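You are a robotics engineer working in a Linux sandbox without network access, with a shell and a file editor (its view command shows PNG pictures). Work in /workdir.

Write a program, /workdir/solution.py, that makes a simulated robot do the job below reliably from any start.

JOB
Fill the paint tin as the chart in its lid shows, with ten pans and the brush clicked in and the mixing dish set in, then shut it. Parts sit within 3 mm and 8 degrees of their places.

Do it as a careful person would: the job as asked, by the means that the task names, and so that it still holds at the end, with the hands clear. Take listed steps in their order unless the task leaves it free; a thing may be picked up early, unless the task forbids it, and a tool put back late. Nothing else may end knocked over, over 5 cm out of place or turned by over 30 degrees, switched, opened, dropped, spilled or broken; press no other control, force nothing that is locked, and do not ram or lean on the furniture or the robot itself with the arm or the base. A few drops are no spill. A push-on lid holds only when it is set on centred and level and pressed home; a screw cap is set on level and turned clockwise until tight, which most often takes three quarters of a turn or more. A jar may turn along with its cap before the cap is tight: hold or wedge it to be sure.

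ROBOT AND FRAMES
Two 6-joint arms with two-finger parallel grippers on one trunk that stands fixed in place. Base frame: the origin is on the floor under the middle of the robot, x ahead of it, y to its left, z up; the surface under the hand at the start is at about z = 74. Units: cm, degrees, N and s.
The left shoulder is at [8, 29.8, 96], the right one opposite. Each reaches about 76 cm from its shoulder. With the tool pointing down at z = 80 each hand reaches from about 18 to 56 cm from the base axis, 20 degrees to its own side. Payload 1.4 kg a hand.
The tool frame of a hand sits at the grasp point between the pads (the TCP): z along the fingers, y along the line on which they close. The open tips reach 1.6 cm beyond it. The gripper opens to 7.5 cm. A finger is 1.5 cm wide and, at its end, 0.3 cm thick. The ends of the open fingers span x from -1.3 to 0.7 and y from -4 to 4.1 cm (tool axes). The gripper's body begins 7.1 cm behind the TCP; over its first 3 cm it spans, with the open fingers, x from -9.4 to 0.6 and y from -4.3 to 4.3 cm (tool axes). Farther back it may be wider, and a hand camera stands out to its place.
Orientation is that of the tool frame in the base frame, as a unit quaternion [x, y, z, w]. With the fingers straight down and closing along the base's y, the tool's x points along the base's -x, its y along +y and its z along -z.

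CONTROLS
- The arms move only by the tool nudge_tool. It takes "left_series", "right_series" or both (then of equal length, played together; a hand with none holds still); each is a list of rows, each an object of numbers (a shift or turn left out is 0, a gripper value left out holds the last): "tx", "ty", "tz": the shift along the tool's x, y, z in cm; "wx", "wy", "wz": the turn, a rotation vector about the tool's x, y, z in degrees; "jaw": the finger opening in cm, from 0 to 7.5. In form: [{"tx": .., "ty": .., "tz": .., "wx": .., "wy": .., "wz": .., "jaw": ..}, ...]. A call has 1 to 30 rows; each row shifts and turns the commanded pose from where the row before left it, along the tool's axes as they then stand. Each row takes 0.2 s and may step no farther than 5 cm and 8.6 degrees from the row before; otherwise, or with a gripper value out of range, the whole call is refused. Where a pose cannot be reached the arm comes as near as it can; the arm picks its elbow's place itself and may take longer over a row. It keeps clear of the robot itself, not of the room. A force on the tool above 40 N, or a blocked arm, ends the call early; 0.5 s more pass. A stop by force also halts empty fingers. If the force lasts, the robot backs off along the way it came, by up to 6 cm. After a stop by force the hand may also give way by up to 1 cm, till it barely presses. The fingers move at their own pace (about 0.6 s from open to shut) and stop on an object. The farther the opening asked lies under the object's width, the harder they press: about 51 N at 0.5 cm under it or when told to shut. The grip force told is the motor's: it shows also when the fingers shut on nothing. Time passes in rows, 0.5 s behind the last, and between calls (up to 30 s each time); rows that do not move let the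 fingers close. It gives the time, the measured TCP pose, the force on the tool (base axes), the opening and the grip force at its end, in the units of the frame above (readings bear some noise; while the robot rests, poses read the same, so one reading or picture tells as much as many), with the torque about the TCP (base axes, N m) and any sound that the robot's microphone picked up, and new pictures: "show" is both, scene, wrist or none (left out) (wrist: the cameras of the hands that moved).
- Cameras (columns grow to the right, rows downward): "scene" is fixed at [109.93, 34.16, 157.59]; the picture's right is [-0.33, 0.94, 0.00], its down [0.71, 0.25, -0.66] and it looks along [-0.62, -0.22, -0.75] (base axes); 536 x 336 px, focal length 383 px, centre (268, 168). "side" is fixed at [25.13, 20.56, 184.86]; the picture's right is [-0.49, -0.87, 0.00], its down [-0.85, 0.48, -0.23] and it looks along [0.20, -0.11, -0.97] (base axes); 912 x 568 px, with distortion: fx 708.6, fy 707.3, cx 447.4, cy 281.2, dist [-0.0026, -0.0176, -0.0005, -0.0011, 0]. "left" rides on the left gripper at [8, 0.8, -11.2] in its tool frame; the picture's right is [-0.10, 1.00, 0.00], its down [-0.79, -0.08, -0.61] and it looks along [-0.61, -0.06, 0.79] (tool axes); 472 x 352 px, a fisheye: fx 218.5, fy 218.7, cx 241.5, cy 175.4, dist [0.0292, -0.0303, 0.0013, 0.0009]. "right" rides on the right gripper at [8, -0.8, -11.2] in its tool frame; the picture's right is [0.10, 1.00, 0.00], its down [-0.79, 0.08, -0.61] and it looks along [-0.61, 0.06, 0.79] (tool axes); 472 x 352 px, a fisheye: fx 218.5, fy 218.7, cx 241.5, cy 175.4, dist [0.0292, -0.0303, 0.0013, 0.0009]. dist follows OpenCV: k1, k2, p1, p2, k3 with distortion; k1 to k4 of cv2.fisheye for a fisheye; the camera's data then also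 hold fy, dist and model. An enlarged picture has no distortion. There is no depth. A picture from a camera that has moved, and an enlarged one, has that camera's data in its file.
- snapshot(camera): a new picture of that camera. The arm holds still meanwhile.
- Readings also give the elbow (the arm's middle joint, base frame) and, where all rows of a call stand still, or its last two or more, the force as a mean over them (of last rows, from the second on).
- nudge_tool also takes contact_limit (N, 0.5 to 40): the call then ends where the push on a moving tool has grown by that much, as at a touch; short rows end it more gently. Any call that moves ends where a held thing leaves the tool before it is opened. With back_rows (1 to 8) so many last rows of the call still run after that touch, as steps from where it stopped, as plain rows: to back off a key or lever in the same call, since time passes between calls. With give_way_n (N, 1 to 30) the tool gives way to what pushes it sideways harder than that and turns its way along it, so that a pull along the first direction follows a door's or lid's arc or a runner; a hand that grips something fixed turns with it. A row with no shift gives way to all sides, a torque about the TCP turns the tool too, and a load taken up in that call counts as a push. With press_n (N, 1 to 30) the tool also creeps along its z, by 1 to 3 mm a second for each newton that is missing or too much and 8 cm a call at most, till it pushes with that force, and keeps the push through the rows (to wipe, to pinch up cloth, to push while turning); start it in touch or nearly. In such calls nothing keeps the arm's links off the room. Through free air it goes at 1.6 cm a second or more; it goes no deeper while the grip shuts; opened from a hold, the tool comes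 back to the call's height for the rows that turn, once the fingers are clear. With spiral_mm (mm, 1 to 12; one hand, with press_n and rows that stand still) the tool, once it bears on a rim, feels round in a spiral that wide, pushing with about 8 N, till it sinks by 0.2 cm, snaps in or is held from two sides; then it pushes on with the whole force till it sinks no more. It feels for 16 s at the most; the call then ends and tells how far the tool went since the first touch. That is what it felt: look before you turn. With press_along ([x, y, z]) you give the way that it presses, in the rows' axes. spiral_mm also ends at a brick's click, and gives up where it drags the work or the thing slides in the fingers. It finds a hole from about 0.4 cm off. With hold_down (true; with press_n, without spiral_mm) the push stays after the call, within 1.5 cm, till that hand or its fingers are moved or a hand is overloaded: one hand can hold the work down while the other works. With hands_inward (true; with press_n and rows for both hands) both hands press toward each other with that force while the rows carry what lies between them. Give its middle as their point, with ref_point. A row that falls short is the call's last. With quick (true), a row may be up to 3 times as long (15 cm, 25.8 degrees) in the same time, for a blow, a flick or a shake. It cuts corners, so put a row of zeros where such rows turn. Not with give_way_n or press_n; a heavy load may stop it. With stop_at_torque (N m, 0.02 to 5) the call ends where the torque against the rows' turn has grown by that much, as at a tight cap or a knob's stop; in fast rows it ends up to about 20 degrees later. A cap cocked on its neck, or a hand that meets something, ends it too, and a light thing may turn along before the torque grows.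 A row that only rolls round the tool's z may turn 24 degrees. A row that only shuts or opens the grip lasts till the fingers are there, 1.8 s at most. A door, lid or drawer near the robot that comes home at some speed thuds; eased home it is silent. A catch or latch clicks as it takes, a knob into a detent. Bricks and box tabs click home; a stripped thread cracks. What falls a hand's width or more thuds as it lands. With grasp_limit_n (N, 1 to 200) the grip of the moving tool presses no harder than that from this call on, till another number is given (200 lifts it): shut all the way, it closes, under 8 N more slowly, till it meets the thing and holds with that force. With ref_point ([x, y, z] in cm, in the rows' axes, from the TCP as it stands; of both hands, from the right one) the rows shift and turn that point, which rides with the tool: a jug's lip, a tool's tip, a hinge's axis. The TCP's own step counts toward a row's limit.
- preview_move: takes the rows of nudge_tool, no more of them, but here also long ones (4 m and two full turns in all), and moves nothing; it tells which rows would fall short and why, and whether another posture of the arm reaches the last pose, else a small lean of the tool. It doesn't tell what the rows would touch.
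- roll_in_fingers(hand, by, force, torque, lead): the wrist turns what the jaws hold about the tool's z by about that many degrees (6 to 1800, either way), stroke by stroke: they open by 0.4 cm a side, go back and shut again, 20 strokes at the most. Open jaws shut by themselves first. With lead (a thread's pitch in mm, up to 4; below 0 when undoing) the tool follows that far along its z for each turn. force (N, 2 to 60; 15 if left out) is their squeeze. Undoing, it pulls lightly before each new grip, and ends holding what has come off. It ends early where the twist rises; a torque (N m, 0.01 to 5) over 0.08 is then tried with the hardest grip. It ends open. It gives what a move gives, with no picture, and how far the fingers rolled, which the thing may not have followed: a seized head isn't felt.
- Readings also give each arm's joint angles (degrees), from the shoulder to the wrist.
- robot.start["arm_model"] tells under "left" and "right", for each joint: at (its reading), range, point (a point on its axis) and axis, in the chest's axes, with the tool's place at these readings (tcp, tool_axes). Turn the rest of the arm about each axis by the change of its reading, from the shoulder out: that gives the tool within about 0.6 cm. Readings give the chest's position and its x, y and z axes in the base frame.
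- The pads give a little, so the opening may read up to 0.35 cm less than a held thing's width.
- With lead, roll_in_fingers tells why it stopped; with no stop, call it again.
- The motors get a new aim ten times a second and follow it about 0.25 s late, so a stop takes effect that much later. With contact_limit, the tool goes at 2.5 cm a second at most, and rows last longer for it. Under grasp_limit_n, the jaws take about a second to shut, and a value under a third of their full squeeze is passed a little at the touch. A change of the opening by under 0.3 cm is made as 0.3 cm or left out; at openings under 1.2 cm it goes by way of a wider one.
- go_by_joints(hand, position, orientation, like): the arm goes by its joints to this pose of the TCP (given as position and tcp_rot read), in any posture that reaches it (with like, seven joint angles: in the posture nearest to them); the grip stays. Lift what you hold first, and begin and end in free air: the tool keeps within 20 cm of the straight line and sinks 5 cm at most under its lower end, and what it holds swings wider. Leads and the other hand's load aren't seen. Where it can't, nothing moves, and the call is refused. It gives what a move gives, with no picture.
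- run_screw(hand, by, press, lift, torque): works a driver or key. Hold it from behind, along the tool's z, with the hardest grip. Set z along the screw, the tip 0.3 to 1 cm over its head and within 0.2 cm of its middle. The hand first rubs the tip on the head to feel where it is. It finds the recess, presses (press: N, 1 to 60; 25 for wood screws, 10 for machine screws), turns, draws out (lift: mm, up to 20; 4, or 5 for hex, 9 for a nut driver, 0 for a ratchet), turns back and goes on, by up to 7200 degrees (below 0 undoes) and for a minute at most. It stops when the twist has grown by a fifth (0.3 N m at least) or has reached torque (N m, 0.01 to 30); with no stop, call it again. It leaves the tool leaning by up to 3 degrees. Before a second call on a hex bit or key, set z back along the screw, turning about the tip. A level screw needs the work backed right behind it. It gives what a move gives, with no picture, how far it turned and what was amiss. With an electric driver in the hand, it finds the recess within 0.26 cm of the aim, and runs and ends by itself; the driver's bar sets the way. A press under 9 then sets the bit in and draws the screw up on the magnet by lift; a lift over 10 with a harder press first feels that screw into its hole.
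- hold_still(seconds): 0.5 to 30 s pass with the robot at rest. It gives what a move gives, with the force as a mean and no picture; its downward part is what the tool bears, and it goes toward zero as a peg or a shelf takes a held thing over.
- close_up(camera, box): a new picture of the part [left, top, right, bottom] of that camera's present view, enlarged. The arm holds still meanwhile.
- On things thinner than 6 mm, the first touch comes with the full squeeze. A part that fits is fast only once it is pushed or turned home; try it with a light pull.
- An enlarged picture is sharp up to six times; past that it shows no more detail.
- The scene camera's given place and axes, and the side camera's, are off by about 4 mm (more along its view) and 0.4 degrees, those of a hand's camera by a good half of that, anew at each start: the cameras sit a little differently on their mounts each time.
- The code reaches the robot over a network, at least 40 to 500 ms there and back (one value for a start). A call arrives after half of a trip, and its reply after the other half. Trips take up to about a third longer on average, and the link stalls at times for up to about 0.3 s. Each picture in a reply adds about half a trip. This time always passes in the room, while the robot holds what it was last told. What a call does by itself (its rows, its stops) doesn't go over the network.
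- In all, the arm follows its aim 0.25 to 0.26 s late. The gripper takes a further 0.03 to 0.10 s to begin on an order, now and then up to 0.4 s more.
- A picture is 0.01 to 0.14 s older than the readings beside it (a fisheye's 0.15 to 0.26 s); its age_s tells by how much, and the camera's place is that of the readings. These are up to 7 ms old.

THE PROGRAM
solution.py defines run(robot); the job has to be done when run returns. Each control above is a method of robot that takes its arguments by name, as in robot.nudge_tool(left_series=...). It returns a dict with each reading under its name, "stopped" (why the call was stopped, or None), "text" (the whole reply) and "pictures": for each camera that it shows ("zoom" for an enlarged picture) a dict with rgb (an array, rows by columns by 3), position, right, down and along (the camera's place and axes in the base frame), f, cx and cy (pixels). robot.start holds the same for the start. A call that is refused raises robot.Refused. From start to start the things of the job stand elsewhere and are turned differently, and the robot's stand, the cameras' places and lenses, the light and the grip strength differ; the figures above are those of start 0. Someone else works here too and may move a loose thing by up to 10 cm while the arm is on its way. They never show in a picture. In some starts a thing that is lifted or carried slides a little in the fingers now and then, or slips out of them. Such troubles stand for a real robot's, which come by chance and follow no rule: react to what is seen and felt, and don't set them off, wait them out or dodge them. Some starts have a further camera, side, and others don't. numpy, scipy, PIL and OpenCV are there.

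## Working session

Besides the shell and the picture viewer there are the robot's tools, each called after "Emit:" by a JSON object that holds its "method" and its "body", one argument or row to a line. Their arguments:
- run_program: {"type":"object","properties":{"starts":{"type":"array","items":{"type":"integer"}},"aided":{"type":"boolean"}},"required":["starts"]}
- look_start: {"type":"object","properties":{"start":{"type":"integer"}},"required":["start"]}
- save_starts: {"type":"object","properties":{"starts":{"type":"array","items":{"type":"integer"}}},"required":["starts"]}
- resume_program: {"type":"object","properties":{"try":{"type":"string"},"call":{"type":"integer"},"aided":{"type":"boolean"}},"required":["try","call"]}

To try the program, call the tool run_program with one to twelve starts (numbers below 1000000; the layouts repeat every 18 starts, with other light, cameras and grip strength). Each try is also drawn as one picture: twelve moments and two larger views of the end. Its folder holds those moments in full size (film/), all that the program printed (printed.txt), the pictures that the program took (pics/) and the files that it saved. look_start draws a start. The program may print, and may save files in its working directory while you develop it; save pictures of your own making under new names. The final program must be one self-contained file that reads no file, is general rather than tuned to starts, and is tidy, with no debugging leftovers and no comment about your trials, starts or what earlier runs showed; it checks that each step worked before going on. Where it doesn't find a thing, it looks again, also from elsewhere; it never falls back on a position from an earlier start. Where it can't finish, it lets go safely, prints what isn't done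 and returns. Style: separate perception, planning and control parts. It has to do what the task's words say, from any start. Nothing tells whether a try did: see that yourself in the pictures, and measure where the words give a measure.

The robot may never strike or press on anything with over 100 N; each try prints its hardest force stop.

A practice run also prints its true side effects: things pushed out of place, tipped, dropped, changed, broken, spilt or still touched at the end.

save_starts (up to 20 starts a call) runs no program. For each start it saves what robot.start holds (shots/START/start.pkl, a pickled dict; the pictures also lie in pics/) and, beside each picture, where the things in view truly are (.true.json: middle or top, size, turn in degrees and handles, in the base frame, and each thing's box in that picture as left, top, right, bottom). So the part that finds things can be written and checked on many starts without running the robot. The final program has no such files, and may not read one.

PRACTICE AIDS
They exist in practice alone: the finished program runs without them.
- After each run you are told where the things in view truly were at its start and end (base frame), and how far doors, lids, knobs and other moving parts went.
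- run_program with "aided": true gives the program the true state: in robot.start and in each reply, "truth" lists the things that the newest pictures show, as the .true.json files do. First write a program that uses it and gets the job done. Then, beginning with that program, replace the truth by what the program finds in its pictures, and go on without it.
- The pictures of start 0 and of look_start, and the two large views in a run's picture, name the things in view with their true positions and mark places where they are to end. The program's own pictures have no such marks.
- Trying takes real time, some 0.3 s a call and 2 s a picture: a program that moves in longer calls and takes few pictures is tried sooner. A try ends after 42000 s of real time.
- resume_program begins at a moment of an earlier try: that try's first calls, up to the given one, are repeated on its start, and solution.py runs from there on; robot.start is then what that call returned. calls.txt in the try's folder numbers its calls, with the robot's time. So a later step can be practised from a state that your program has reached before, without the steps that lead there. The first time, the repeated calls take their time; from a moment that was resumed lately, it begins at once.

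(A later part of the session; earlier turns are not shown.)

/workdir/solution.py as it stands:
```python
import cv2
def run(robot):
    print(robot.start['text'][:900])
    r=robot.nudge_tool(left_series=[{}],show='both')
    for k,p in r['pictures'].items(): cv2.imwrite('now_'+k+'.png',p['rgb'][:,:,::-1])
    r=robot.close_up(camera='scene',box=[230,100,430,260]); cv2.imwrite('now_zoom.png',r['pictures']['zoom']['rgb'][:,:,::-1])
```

```bash
cd /workdir && wc -l src/*.py && cat build.py && cat ed.py
```

```text
   215 src/a_geom.py
   141 src/b_edges.py
   252 src/c_shapes.py
   103 src/d_find.py
   324 src/e_parts.py
    98 src/f_refit.py
   107 src/g_scene.py
   120 src/h_kin.py
   219 src/i_grasp.py
   111 src/j_lid.py
   199 src/m_arm.py
    99 src/n_hand.py
   135 src/p_survey.py
   385 src/q_parts.py
   143 src/r_lid.py
   125 src/w_run.py
    41 src/x0.py
     8 src/x1.py
    45 src/x2.py
    51 src/x4.py
  2921 total
import glob,sys,re
s=''.join(open(f).read().rstrip('\n')+'\n\n\n' for f in sorted(glob.glob('/workdir/src/[a-w]_*.py')))
if len(sys.argv)==1: s=''.join(l for l in s.splitlines(True) if not l.lstrip().startswith('dbg('))
for f in sys.argv[1:]: s+=open(f).read()+'\n'
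compile(s,'solution.py','exec')
open('/workdir/solution.py','w').write(s.rstrip('\n')+'\n')
def sub(f,a,b,n=1):
    p='/workdir/src/'+f.removesuffix('.py')+'.py'; s=open(p).read(); assert s.count(a)>=1,(f,a); open(p,'w').write(s.replace(a,b) if n==0 else s.replace(a,b,n))
def cut(f,a,b,new):
    p='/workdir/src/'+f.removesuffix('.py')+'.py'; s=open(p).read(); i=s.index(a); j=s.index(b,i) if b else len(s); open(p,'w').write(s[:i]+new+s[j:])
```

```bash
cd /workdir && cat src/m_arm.py
```

```text
# =============================================================================
# Control: one arm
# =============================================================================

ROW_SHIFT, ROW_TURN, CALL_ROWS = 4.5, 8.0, 30

# Per joint: how far friction keeps it from its aim (degrees) and its stiffness (N cm a degree).
PLAY = np.array([0.4, 1.15, 0.65, 0.8, 0.8, 0.6])
STIFFNESS = np.array([140.0, 140.0, 140.0, 17.5, 17.5, 17.5])
SHOULDER = np.eye(6)[1]


def line_between(a, b, shift_step, turn_step=ROW_TURN):
    """Poses from a (left out) to b, on a straight line."""
    run, swing = b[:3, 3] - a[:3, 3], turn_vector(a[:3, :3].T @ b[:3, :3])
    count = max(1, int(np.ceil(max(length(run) / shift_step, length(swing) / turn_step))))
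    return [pose(a[:3, :3] @ turn(swing * t), a[:3, 3] + run * t)
            for t in np.arange(1, count + 1) / count]


class Arm:
    """Moves one arm through absolute poses and keeps its newest readings.

    clicked tells whether a click was heard during its moves since that flag was last cleared;
    rested, whether it had time to come to rest before its newest readings.
    """

    def __init__(self, robot, side):
        self.robot, self.side = robot, side
        self.kin = Kinematics(robot.start, side)
        self.clicked, self.rested = False, True
        self._note(robot.start)
        self.command = self.tool.copy()
        self.lag, self.landings = np.zeros(6), 0

    def _note(self, reply):
        side = self.side
        self.reply = reply
        self.tool = pose(Rotation.from_quat(reply[side + "_tcp_rot"]).as_matrix(), reply[side + "_position"])
        self.jaw, self.squeeze = reply[side + "_grip_width"], reply[side + "_gripper_force"]
        self.clicked |= any(line.startswith("heard") and ("snap" in line or "click" in line)
                            for line in reply.get("text", "").splitlines())

    @property
    def joints(self):
        return self.kin.solve(self.tool)

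    def play(self, poses, jaw=None, **options):
        """Command the poses, a row each. False if the robot stopped early."""
        rows, last, self.rested = [], self.command, False
        for target in poses:
            for m in line_between(last, target, ROW_SHIFT):
                row = dict(zip(("tx", "ty", "tz", "wx", "wy", "wz"), map(float, step_between(last, m))))
                rows.append(row if jaw is None else {**row, "jaw": float(jaw)})
                last = m
        for first in range(0, len(rows), CALL_ROWS):
            series = {self.side + "_series": rows[first:first + CALL_ROWS]}
            self._note(self.robot.nudge_tool(**series, **options))
            if self.reply["stopped"] or "out of reach" in self.reply["text"]:
                self.command = self.tool.copy()
                return False
        self.command = last
        return True

    def play_joints(self, path, **options):
        path = np.clip(path, self.kin.low + 0.5, self.kin.high - 0.5)
        return self.play([self.kin.forward(joints) for joints in path], **options)

    def glide(self, target, step=3.5, **options):
        return self.play(line_between(self.command, target, step) + [target], **options)

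    def grip(self, jaw, **options):
        return self.play([self.command], jaw=jaw, **options)

    def route(self, target, fence):
        """Poses through free air to a target: by the joints, at evenly changing height, round fence and plate."""
        ends = np.array([self.command, target])
        start, end = self.kin.solve(ends)
        count = int(np.ceil(max(length(ends[1, :3, 3] - ends[0, :3, 3]) / 3.2, np.abs(end - start).max() / 6.5, 1)))
        path = []
        for t in np.arange(1, count) / count:
            tool = self.kin.forward(start + t * (end - start))
            tool[2, 3] = ends[:, 2, 3] @ [1 - t, t]
            if fence is not None:
                excess = beyond_fence(fence, tool) - beyond_fence(fence, ends).max()
                tool[:3, 3] -= fence[0] * np.clip(excess, 0.0, 10.0 * np.sin(np.pi * t))
            tool = self.kin.drawn_in(tool, min(EASY_BEND, start[2] + t * (end - start)[2]))
            outward = unit((tool[:3, 3] - self.kin.shoulder) * [1, 1, 0])
            wanted = min(3.5, self.kin.clearance(ends).min() + 8.0 * np.sin(np.pi * t))
            options = np.array([pose(position=outward * away) @ tool for away in np.arange(0.0, 15.0, 0.5)])
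            path.append(options[np.argmax(self.kin.clearance(options) >= wanted)])
        return path + [target] * 2

    def travel(self, target, fence=None, **options):
        """Go through free air to a pose; after a stop, go on from a little higher and nearer."""
        for _ in range(3):
            arrived = self.play(self.route(target, fence), **options)
            if arrived or not self.reply["stopped"]:
                break
            inward = unit((self.kin.shoulder - self.tool[:3, 3]) * [1, 1, 0])
            self.glide(pose(position=2.0 * (UP + inward)) @ self.tool, step=1.0)
        self.resync()
        return arrived

    def resync(self):
        """Name the commanded pose outright, so that the rows' rounding does not add up."""
        try:
            self._note(self.robot.go_by_joints(
                hand=self.side, position=self.command[:3, 3].tolist(),
                orientation=Rotation.from_matrix(self.command[:3, :3]).as_quat().tolist(),
                like=np.insert(self.kin.solve(self.command), 2, 0.0).tolist()))
            stopped = self.reply["stopped"]
        except self.robot.Refused:
            stopped = True
        if stopped:
            self.command = self.tool.copy()
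        self.landings, self.rested = min(self.landings, 1), True

    def land(self, target, rise, **options):
        """Come down onto a pose so that each joint arrives from one side, its friction made up for."""
        if not self.kin.reaches(target):
            return False
        goal = self.kin.solve(target)
        jacobian = self.kin.jacobian(goal)
        way = np.array([1.0, -1.0, -1.0, 1.0, -np.sign(jacobian[:, 0] @ jacobian[:, 4]) or 1.0, 1.0])
        lead = way * (2 * PLAY + [0.5, 1, 1, 1.5, 1.2, 1.5])
        lead[1] = rise / jacobian[2, 1] - 2 * PLAY[1]
        end = goal - way * PLAY + self.lag
        haste = np.array([3, 1, 3, 1.5, 3, 3])
        path = [end + lead * [0, 1, 0, 0, 0, 0]] * 2 + [end + lead] * 3
        path += [end + lead * np.clip(1 - t * haste, 0, 1) for t in (1 / 3, 2 / 3, 1, 1)]
        arrived = self.play_joints(path, **options)
        miss = self.joints - goal
        if arrived and np.abs(miss).max() < 2.5:
            self.landings += 1
            self.lag = np.clip(self.lag - miss / min(self.landings, 5), -2.0, 2.0)
        return arrived

    def swung(self, joints, drop):
        """The joints after the shoulder alone has lowered the tool by so much."""
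        joints = np.array(joints)
        joints[1] += drop / -self.kin.jacobian(joints)[2, 1]
        return joints

    def aim(self, target, height, **options):
        """Hover at a height from which the shoulder alone would lower the tool to a pose."""
        return self.land(self.kin.forward(self.swung(self.kin.solve(target), -height)), 1.2, **options)

    def sunk_to(self, target):
        """Where the tool would be if the shoulder alone lowered it to the height of a pose."""
        joints = self.joints
        for _ in range(2):
            joints = self.swung(joints, (self.kin.forward(joints) - target)[2, 3])
        return self.kin.forward(joints)

    def sink(self, drop, pace=0.5):
        """Lower the tool, or raise it, by the shoulder alone, while friction holds the other joints."""
        end = self.swung(self.joints, drop) + self.lag + SHOULDER * PLAY * np.sign(drop)
        run = SHOULDER * (self.kin.solve(self.command) - end)
        return self.play_joints([end + run * t for t in np.linspace(1, 0, int(abs(drop) / pace) + 3)[1:]] + [end])

    def feel_down(self, most):
        """Lower the tool until it rests on something; the farther out, the longer the steps have to be."""
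        top, step = self.tool[2, 3], max(1.0, -1.5 * self.kin.jacobian(self.joints)[2, 1])
        while top - self.tool[2, 3] < most:
            height = self.tool[2, 3]
            if not self.sink(step) or height - self.tool[2, 3] < 0.35:
                return True
        return False

    def press(self, direction, point, force):
        """Push with a point that is in touch, bending each joint by its share.

        The push eases off within the call: the robot drops a command that is left far beyond the tool.
        """
        joints = self.joints
        give = np.degrees(self.kin.jacobian(joints, point).T @ direction) / STIFFNESS
        forces = [force - 3, force - 1] + [force] * 4 + [force / 2]
        return self.play_joints([joints + self.lag + SHOULDER * PLAY + give * force for force in forces])

    def relax(self):
        """Stop pushing, without moving."""
        return self.play_joints([self.joints + self.lag] * 2)

    def rise(self, height):
        """Lift the tool straight up from where it is."""
        start, goal = self.kin.forward(self.joints + self.lag), self.tool[2, 3] + height
        path = self.kin.solve([shift(z=z) @ start for z in np.linspace(0, height, int(height / 1.3) + 2)[1:]])
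        if not self.play_joints(np.vstack([path, path[-1]]) - SHOULDER * PLAY) or self.tool[2, 3] < goal - 2.0:
            dbg('RISE', goal - self.tool[2, 3])
            self.command = self.tool.copy()
            self.glide(shift(z=height) @ self.tool)
            self.resync()

    def follow(self, poses, **options):
        """Go along a smooth path, each joint aimed ahead by as much as friction holds it back."""
        path = self.kin.solve([self.tool] + list(poses))
        ahead = PLAY * np.tanh(np.gradient(path, axis=0) / 0.15)
        return self.play_joints((path + ahead + self.lag)[1:], **options)
```

```bash
cd /workdir && cat src/n_hand.py src/p_survey.py src/g_scene.py
```

```text
# =============================================================================
# Control: an arm with its camera and fingers
# =============================================================================

FULL_GRIP = 200


class Hand(Arm):
    """An arm that also takes pictures, each placed where the arm's readings put its camera."""

    def __init__(self, robot, side):
        super().__init__(robot, side)
        self.lens = View(robot.start["pictures"][side])
        self.given_mount = self.mount = inverse(self.tool) @ self.lens.pose
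        self.outward = 1.0 if side == "left" else -1.0
        self.partner, self.parked = None, False

    def station(self, azimuth, radius, height, tilt):
        """A pose in the air in front of the shoulder; the azimuth counts away from the other arm."""
        azimuth *= self.outward
        place = self.kin.shoulder + radius * turn([0, 0, azimuth])[:, 0]
        return pose(hand_turn(azimuth, tilt), [*place[:2], height])

    def park(self, fence=None):
        if not self.parked:
            self.parked = self.travel(self.station(38, 24, 100, 0), fence)

    def go(self, target, fence=None, **options):
        """Travel to a pose, once the other arm is out of the way."""
        self.partner.park(fence)
        self.parked = False
        return self.travel(target, fence, **options)

    @property
    def holding(self):
        return self.jaw > 0.5 and self.squeeze > 3.0

    def let_go(self, room):
        """Stop pushing, open the fingers by so much and draw them up."""
        self.relax()
        self.grip(min(self.jaw + room, 7.5))
        self.sink(-1.2)
        self.rise(HOVER - 1.2)

    def free(self):
        """Put down what the fingers still hold, and lift them clear."""
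        if not self.parked:
            if self.holding:
                self.feel_down(30.0)
            self.let_go(1.4)
            self.grip(7.5, grasp_limit_n=FULL_GRIP)

    def _view(self, picture):
        """A picture's pose shows how far the arm has crept; at rest it is tied to the readings anew."""
        view = View(picture)
        if self.rested:
            self.given_mount = inverse(self.tool) @ view.pose
        self.tool = view.pose @ inverse(self.given_mount)
        view.pose = self.tool @ self.mount
        cover_hand(view, self.tool, self.jaw, 0.12)
        cover_box(view, self.kin.plate * [1, -1, 1] - [PLATE_DEPTH, 0, PLATE_THICKNESS], self.kin.plate)
        dbg('view', view)
        return view

    def look(self):
        return self._view(self.robot.snapshot(camera=self.side)["pictures"][self.side])

    def zoom(self, point, half):
        """An enlarged picture of what lies within half (cm) of a point."""
        lens = self.lens
        lens.pose = self.tool @ self.mount
        reach = np.clip(half * lens.focal[0] / length(point - lens.position), 8, lens.size.min() / 2 - 1)
        middle = np.clip(lens.project(point), reach, lens.size - reach)
        box = [int(round(v)) for v in (*(middle - reach), *(middle + reach))]
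        return self._view(self.robot.close_up(camera=self.side, box=box)["pictures"]["zoom"])

    def calibrate(self):
        """Find the camera's place on the hand from a picture of the fingers."""
        for azimuth, height in ((15, 96), (0, 90), (30, 92), (-15, 94)):
            self.go(self.station(azimuth, 26, height, 0), jaw=3.4)
            self.look()
            self.mount = self.given_mount
            view = self.zoom(apply(self.tool, [0, 0, 0.5]), 3.6)
            fit = fit_fingers(view, self.tool, self.jaw)
            dbg('fingers', fit.share, step_between(self.tool, fit.pose)[:3])
            if fit.share > 0.68:
                self.mount = inverse(fit.pose) @ view.pose
                return


def make_hands(robot):
    left, right = Hand(robot, "left"), Hand(robot, "right")
    left.partner, right.partner = right, left
    right.park()
    return left, right


def nearest_hand(hands, place):
    return min(hands, key=lambda hand: length(place - hand.kin.shoulder))
# =============================================================================
# Control: looking for things
# =============================================================================

# Hand (0 left, 1 right), azimuth and tilt of the poses from which the table is surveyed.
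STATIONS = [(0, 10, 17), (0, -25, 17), (1, -25, 17), (1, 10, 17), (0, 45, 17), (0, 80, 17), (0, 75, -8),
            (0, 25, -8), (0, -25, -8), (1, -55, 17), (1, -25, -8), (1, 25, -8), (1, 50, 17), (1, 80, 4)]

# Ever finer surveys: the least strength of a spot, how often it may be looked at, the number of stations.
SURVEYS = [(5.0, 1, 5), (2.3, 2, len(STATIONS)), (1.6, 2, len(STATIONS))]


def visit_stations(hands, scene):
    """Go to each station in turn, and give the hand that is there."""
    for index, azimuth, tilt in STATIONS:
        hand = hands[index]
        hand.go(hand.station(azimuth, *((34, 103) if tilt > 0 else (26, 97)), tilt), scene.fence, jaw=7.5)
        yield hand


def sight_tin(hand, scene):
    """Look for the open tin anywhere before the hand. Gives the view and the tin's fit or None."""
    view = hand.look()
    ahead = view.position + 17.0 * unit(view.pose[:3, 2] * [1, 1, 0])
    rough = search_tin(view, shift(*(ahead[:2] - [0, 5.9]), TABLE_Z + 0.8), 24.0, np.arange(0, 360, 8), 0.5)
    view = hand.zoom(apply(rough, [0, 5.9, 0]), 16.0)
    fit = find_tin(view, rough, 8.0, scene.chart)
    dbg('tin', fit and (fit.share, fit.count, fit.pose[:3, 3], read_chart(view, fit)))
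    return view, fit if fit is not None and abs(fit.pose[2, 3] - TABLE_Z) < 6.0 else None


def survey_tin(hands, scene):
    """Find the open tin; if its chart is not known, read it until two views agree."""
    charts = []
    for first in visit_stations(hands, scene):
        for hand in itertools.chain([first], glances(hands, scene)):
            view, fit = sight_tin(hand, scene)
            if fit is None:
                break
            scene.tin, scene.raised = fit.pose, fit.extra[0]
            charts.append(read_chart(view, fit))
            scene.chart = scene.chart or (charts[-1] if charts[-1] in charts[:-1] else None)
            if scene.chart:
                return True
    return False


def see_tin(hand, scene, held=None):
    """Measure the tin anew from where the hand is. False if it is not in sight."""
    view = hand.look()
    if held is not None:
        cover_solid(view, apply(hand.tool, held.corners), 0.15)
    for part in scene.seated_parts():
        cover_solid(view, part.corners, 0.15)
    fit = track_tin(view, scene.tin, scene.raised, scene.chart)
    dbg('see tin', fit and (fit.share, fit.count, step_between(scene.tin, fit.pose), fit.extra))
    if fit is not None:
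        scene.tin, scene.raised = fit.pose, fit.extra[0]
    return fit is not None


def examine(hand, scene, done, least, wanted, tin_too=False):
    """Look closely at the spots in view, the plainest first, until done() holds."""
    checked = []
    for place, strength in find_spots(hand.look()):
        if done() or strength < least or len(checked) >= 14:
            break
        if (wanted(place) and (tin_too or not scene.on_tin(place, 1.0))
                and all(length(place - other) > 3.5 for other in checked)):
            checked.append(place)
            parts = find_parts(hand.zoom(place, 7.5), place)
            dbg('spot', place, strength, [(part.name, part.share) for part in parts])
            scene.absorb(parts, tin_too)
    return checked


def survey_parts(hands, scene, survey, done):
    """Search the table from station after station, until done() holds."""
    least, tries, stations = survey
    checked = []

    def wanted(place):
        in_reach = min(length((place - hand.kin.shoulder)[:2]) for hand in hands) < 73.0 and place[0] > 5.0
        return (in_reach and length((place - hand.tool[:3, 3])[:2]) < 42.0
                and all(part.distance(place) > 2.0 for part in scene.loose if part.name != "blank")
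                and sum(length(place - other) < 2.5 for other in checked) < tries)

    for hand in itertools.islice(visit_stations(hands, scene), stations):
        checked += examine(hand, scene, done, least, wanted)
        if done():
            break


def look_out(hand, place):
    """A pose from which the hand's camera overlooks the surroundings of a place."""
    offset = (place - hand.kin.shoulder)[:2]
    azimuth = heading(offset) * hand.outward
    radius = np.clip(length(offset) - 6.0, 22.0, 48.0)
    return hand.station(azimuth, radius, 93.0, np.interp(radius, (22.0, 48.0), (-5.0, 20.0)))


def search_near(hand, scene, name, place):
    """Look for a part round the place where it was lost, also on the tin."""
    for side in (0.0, 12.0, -12.0):
        hand.go(look_out(hand, place + side * unit(np.cross(UP, place - hand.kin.shoulder))), scene.fence, jaw=7.5)
        if length((place - scene.tin[:3, 3])[:2]) < 28.0:
            see_tin(hand, scene)
        for tin_too in (False, True):
            examine(hand, scene, lambda: scene.get(name) is not None, 2.0,
                    lambda spot: length((spot - place)[:2]) < 16.0 and scene.on_tin(spot, 1.0) == tin_too, tin_too)
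        if scene.get(name) is not None:
            return True
    return False


def glances(hands, scene):
    """Overlook the tin from straight ahead, then from either side; gives the hand each time."""
    middle = apply(scene.tin, [0, 3.0, 0])
    hand = nearest_hand(hands, middle)
    for side in (0.0, 10.0, -10.0):
        place = middle + side * unit(np.cross(UP, middle - hand.kin.shoulder))
        hand.go(shift(z=2.0) @ look_out(hand, place), scene.fence, jaw=7.5)
        yield hand


def look_round_tin(hands, scene):
    """Measure the tin anew, and take in what lies near it. False if it is nowhere to be found."""
    middle = apply(scene.tin, [0, 5.9, 0])
    hand = nearest_hand(hands, middle)
    hand.go(look_out(hand, middle), scene.fence, jaw=7.5)
    if not see_tin(hand, scene):
        return survey_tin(hands, scene)
    examine(hand, scene, lambda: False, 3.5, lambda spot: scene.on_tin(spot, 12.0)
            and all(part.distance(spot) > 2.0 for part in scene.loose))
    return True
# =============================================================================
# Perception: what is known of the table
# =============================================================================


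class Scene:
    """The tin, the loose parts and the parts already in the tin, as last seen."""

    def __init__(self):
        self.tin, self.raised, self.chart = None, 0.0, None
        self.loose, self.seated = [], set()
        self.ground, self.fence, self.rest = None, None, None
        self.failures, self.lost_at = [], {}
        self.searches, self.misses = collections.Counter(), collections.Counter()

    @property
    def seats(self):
        """Each part's pose in the tin, in the order of the leaflet: two rows, dish, brush."""
        seats = {}
        for row in (range(5), range(5, 10)):
            for i in sorted(row, key=lambda i: length(apply(self.tin, [*CELLS[i], 0])[:2])):
                seats[self.chart[i]] = shift(*CELLS[i], TIN_FLOOR + PAN_HALF[2])
        return {**seats, "dish": DISH_SEAT, "brush": BRUSH_SEAT}

    def with_tin(self, tin):
        other = copy.copy(self)
        other.tin = tin
        return other

    def get(self, name):
        return max((part for part in self.loose if part.name == name), key=lambda part: part.share, default=None)

    def stand_in(self, name, within=np.inf):
        """The toppled pan, its paint not in sight, that is most likely the one of this name; or None.

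        With within, it has to lie so near to where that pan was lost.
        """
        def away(part):
            return part.apart(self.lost_at[name]) if name in self.lost_at else 100.0

        blanks = [part for part in self.loose if part.name == "blank" and name in self.chart and away(part) < within
                  and part.position @ self.fence[0] < self.fence[1] + 5.0 and self.ground.distance(part.position) < 12]
        return max(blanks, key=lambda part: part.share + 0.5 * (abs(part.pose[2, 2]) < 0.6) - away(part) / 20.0,
                   default=None)

    def missing(self):
        return [name for name in self.seats if name not in self.seated and self.get(name) is None]

    def forget(self, part):
        self.loose = [other for other in self.loose if other.name != part.name or other.apart(part.position) > 3.0]

    def seat(self, name):
        self.seated.add(name)
        self.loose = [part for part in self.loose if part.name != name or not self.on_tin(part.position, 1.0)]

    def in_seat(self, part):
        return part.name in self.seats and part.apart((self.tin @ self.seats[part.name])[:3, 3]) < 0.6

    def on_tin(self, place, margin):
        x, y, _ = apply(inverse(self.tin), place)
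        return abs(x) < TIN_HALF[0] + margin and abs(y - TIN_HALF[1]) < 2 * TIN_HALF[1] + margin

    def absorb(self, parts, tin_too=False):
        """Take in newly seen parts; those on the tin only if asked."""
        for part in parts:
            if self.on_tin(part.position, 0.0) and not (tin_too and self.is_stray(part)):
                continue
            if part.position[0] < 3.0 or self.ground is not None and self.ground.distance(part.position) > 30.0:
                continue
            if part.name == "blank" and any(other.name != "blank" and other.distance(part.position) < 1.5
                                            for other in self.loose):
                continue
            self.loose = [other for other in self.loose if other.apart(part.position) >
                          (5.0 if other.name == part.name != "blank" else 1.5 + (other.name == "blank"))]
            self.loose.append(part)

    def is_stray(self, part):
        """Whether what is seen on the tin is a loose part, and neither a seated one nor a patch of the chart."""
        if (part.name in (*self.seated, "blank")
                or any(part.apart(other.position) < 0.8 for other in self.seated_parts())):
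            return False
        if apply(inverse(self.tin), part.position)[1] < TIN_HALF[1]:
            return True
        on_patch = any(name == part.name and part.apart(apply(self.tin, [x, LID_Y + y, CHART_Z])) < 1.0
                       for (x, y), name in zip(CELLS, self.chart))
        return part.share > (0.9 if on_patch else 0.75)

    def seated_parts(self):
        return [Part(name, self.tin @ seat) for name, seat in self.seats.items() if name in self.seated]

    def obstacles(self, part):
        """Boxes that the fingers have to keep clear of when they take a part."""
        boxes = [other for other in self.loose if other.name != "blank" and other.apart(part.position) > 1.0]
        for middle in (0.0, LID_Y):
            for a, b, _ in rectangle_sides([0, middle, TIN_RIM / 2], *(TIN_HALF - 0.15), 0.0):
                half = np.abs(b - a) / 2 + [0.15, 0.15, TIN_RIM / 2]
                boxes.append(Part("wall", self.tin @ pose(position=(a + b) / 2), half=half))
        return [box for box in boxes + self.seated_parts() if box.distance(part.position) < 8.0]

    def set_fence(self):
        """Take the strip in which the parts lie as known ground; the leaflet stands beyond it."""
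        points = np.concatenate([part.corners for part in self.loose if part.name in self.seats])[:, :2]
        middle, (a, b), angle = cv2.minAreaRect(points.astype(np.float32))
        self.ground = Part("ground", shift(*middle, LYING_Z) @ spin(z=angle), half=np.array([a / 2, b / 2, 5.0]))
        normal = turn([0, 0, angle + 90 * (a > b)])[:, 0]
        normal *= np.sign(normal[:2] @ middle)
        self.fence = normal, float(np.max(points @ normal[:2])) + 1.5
```

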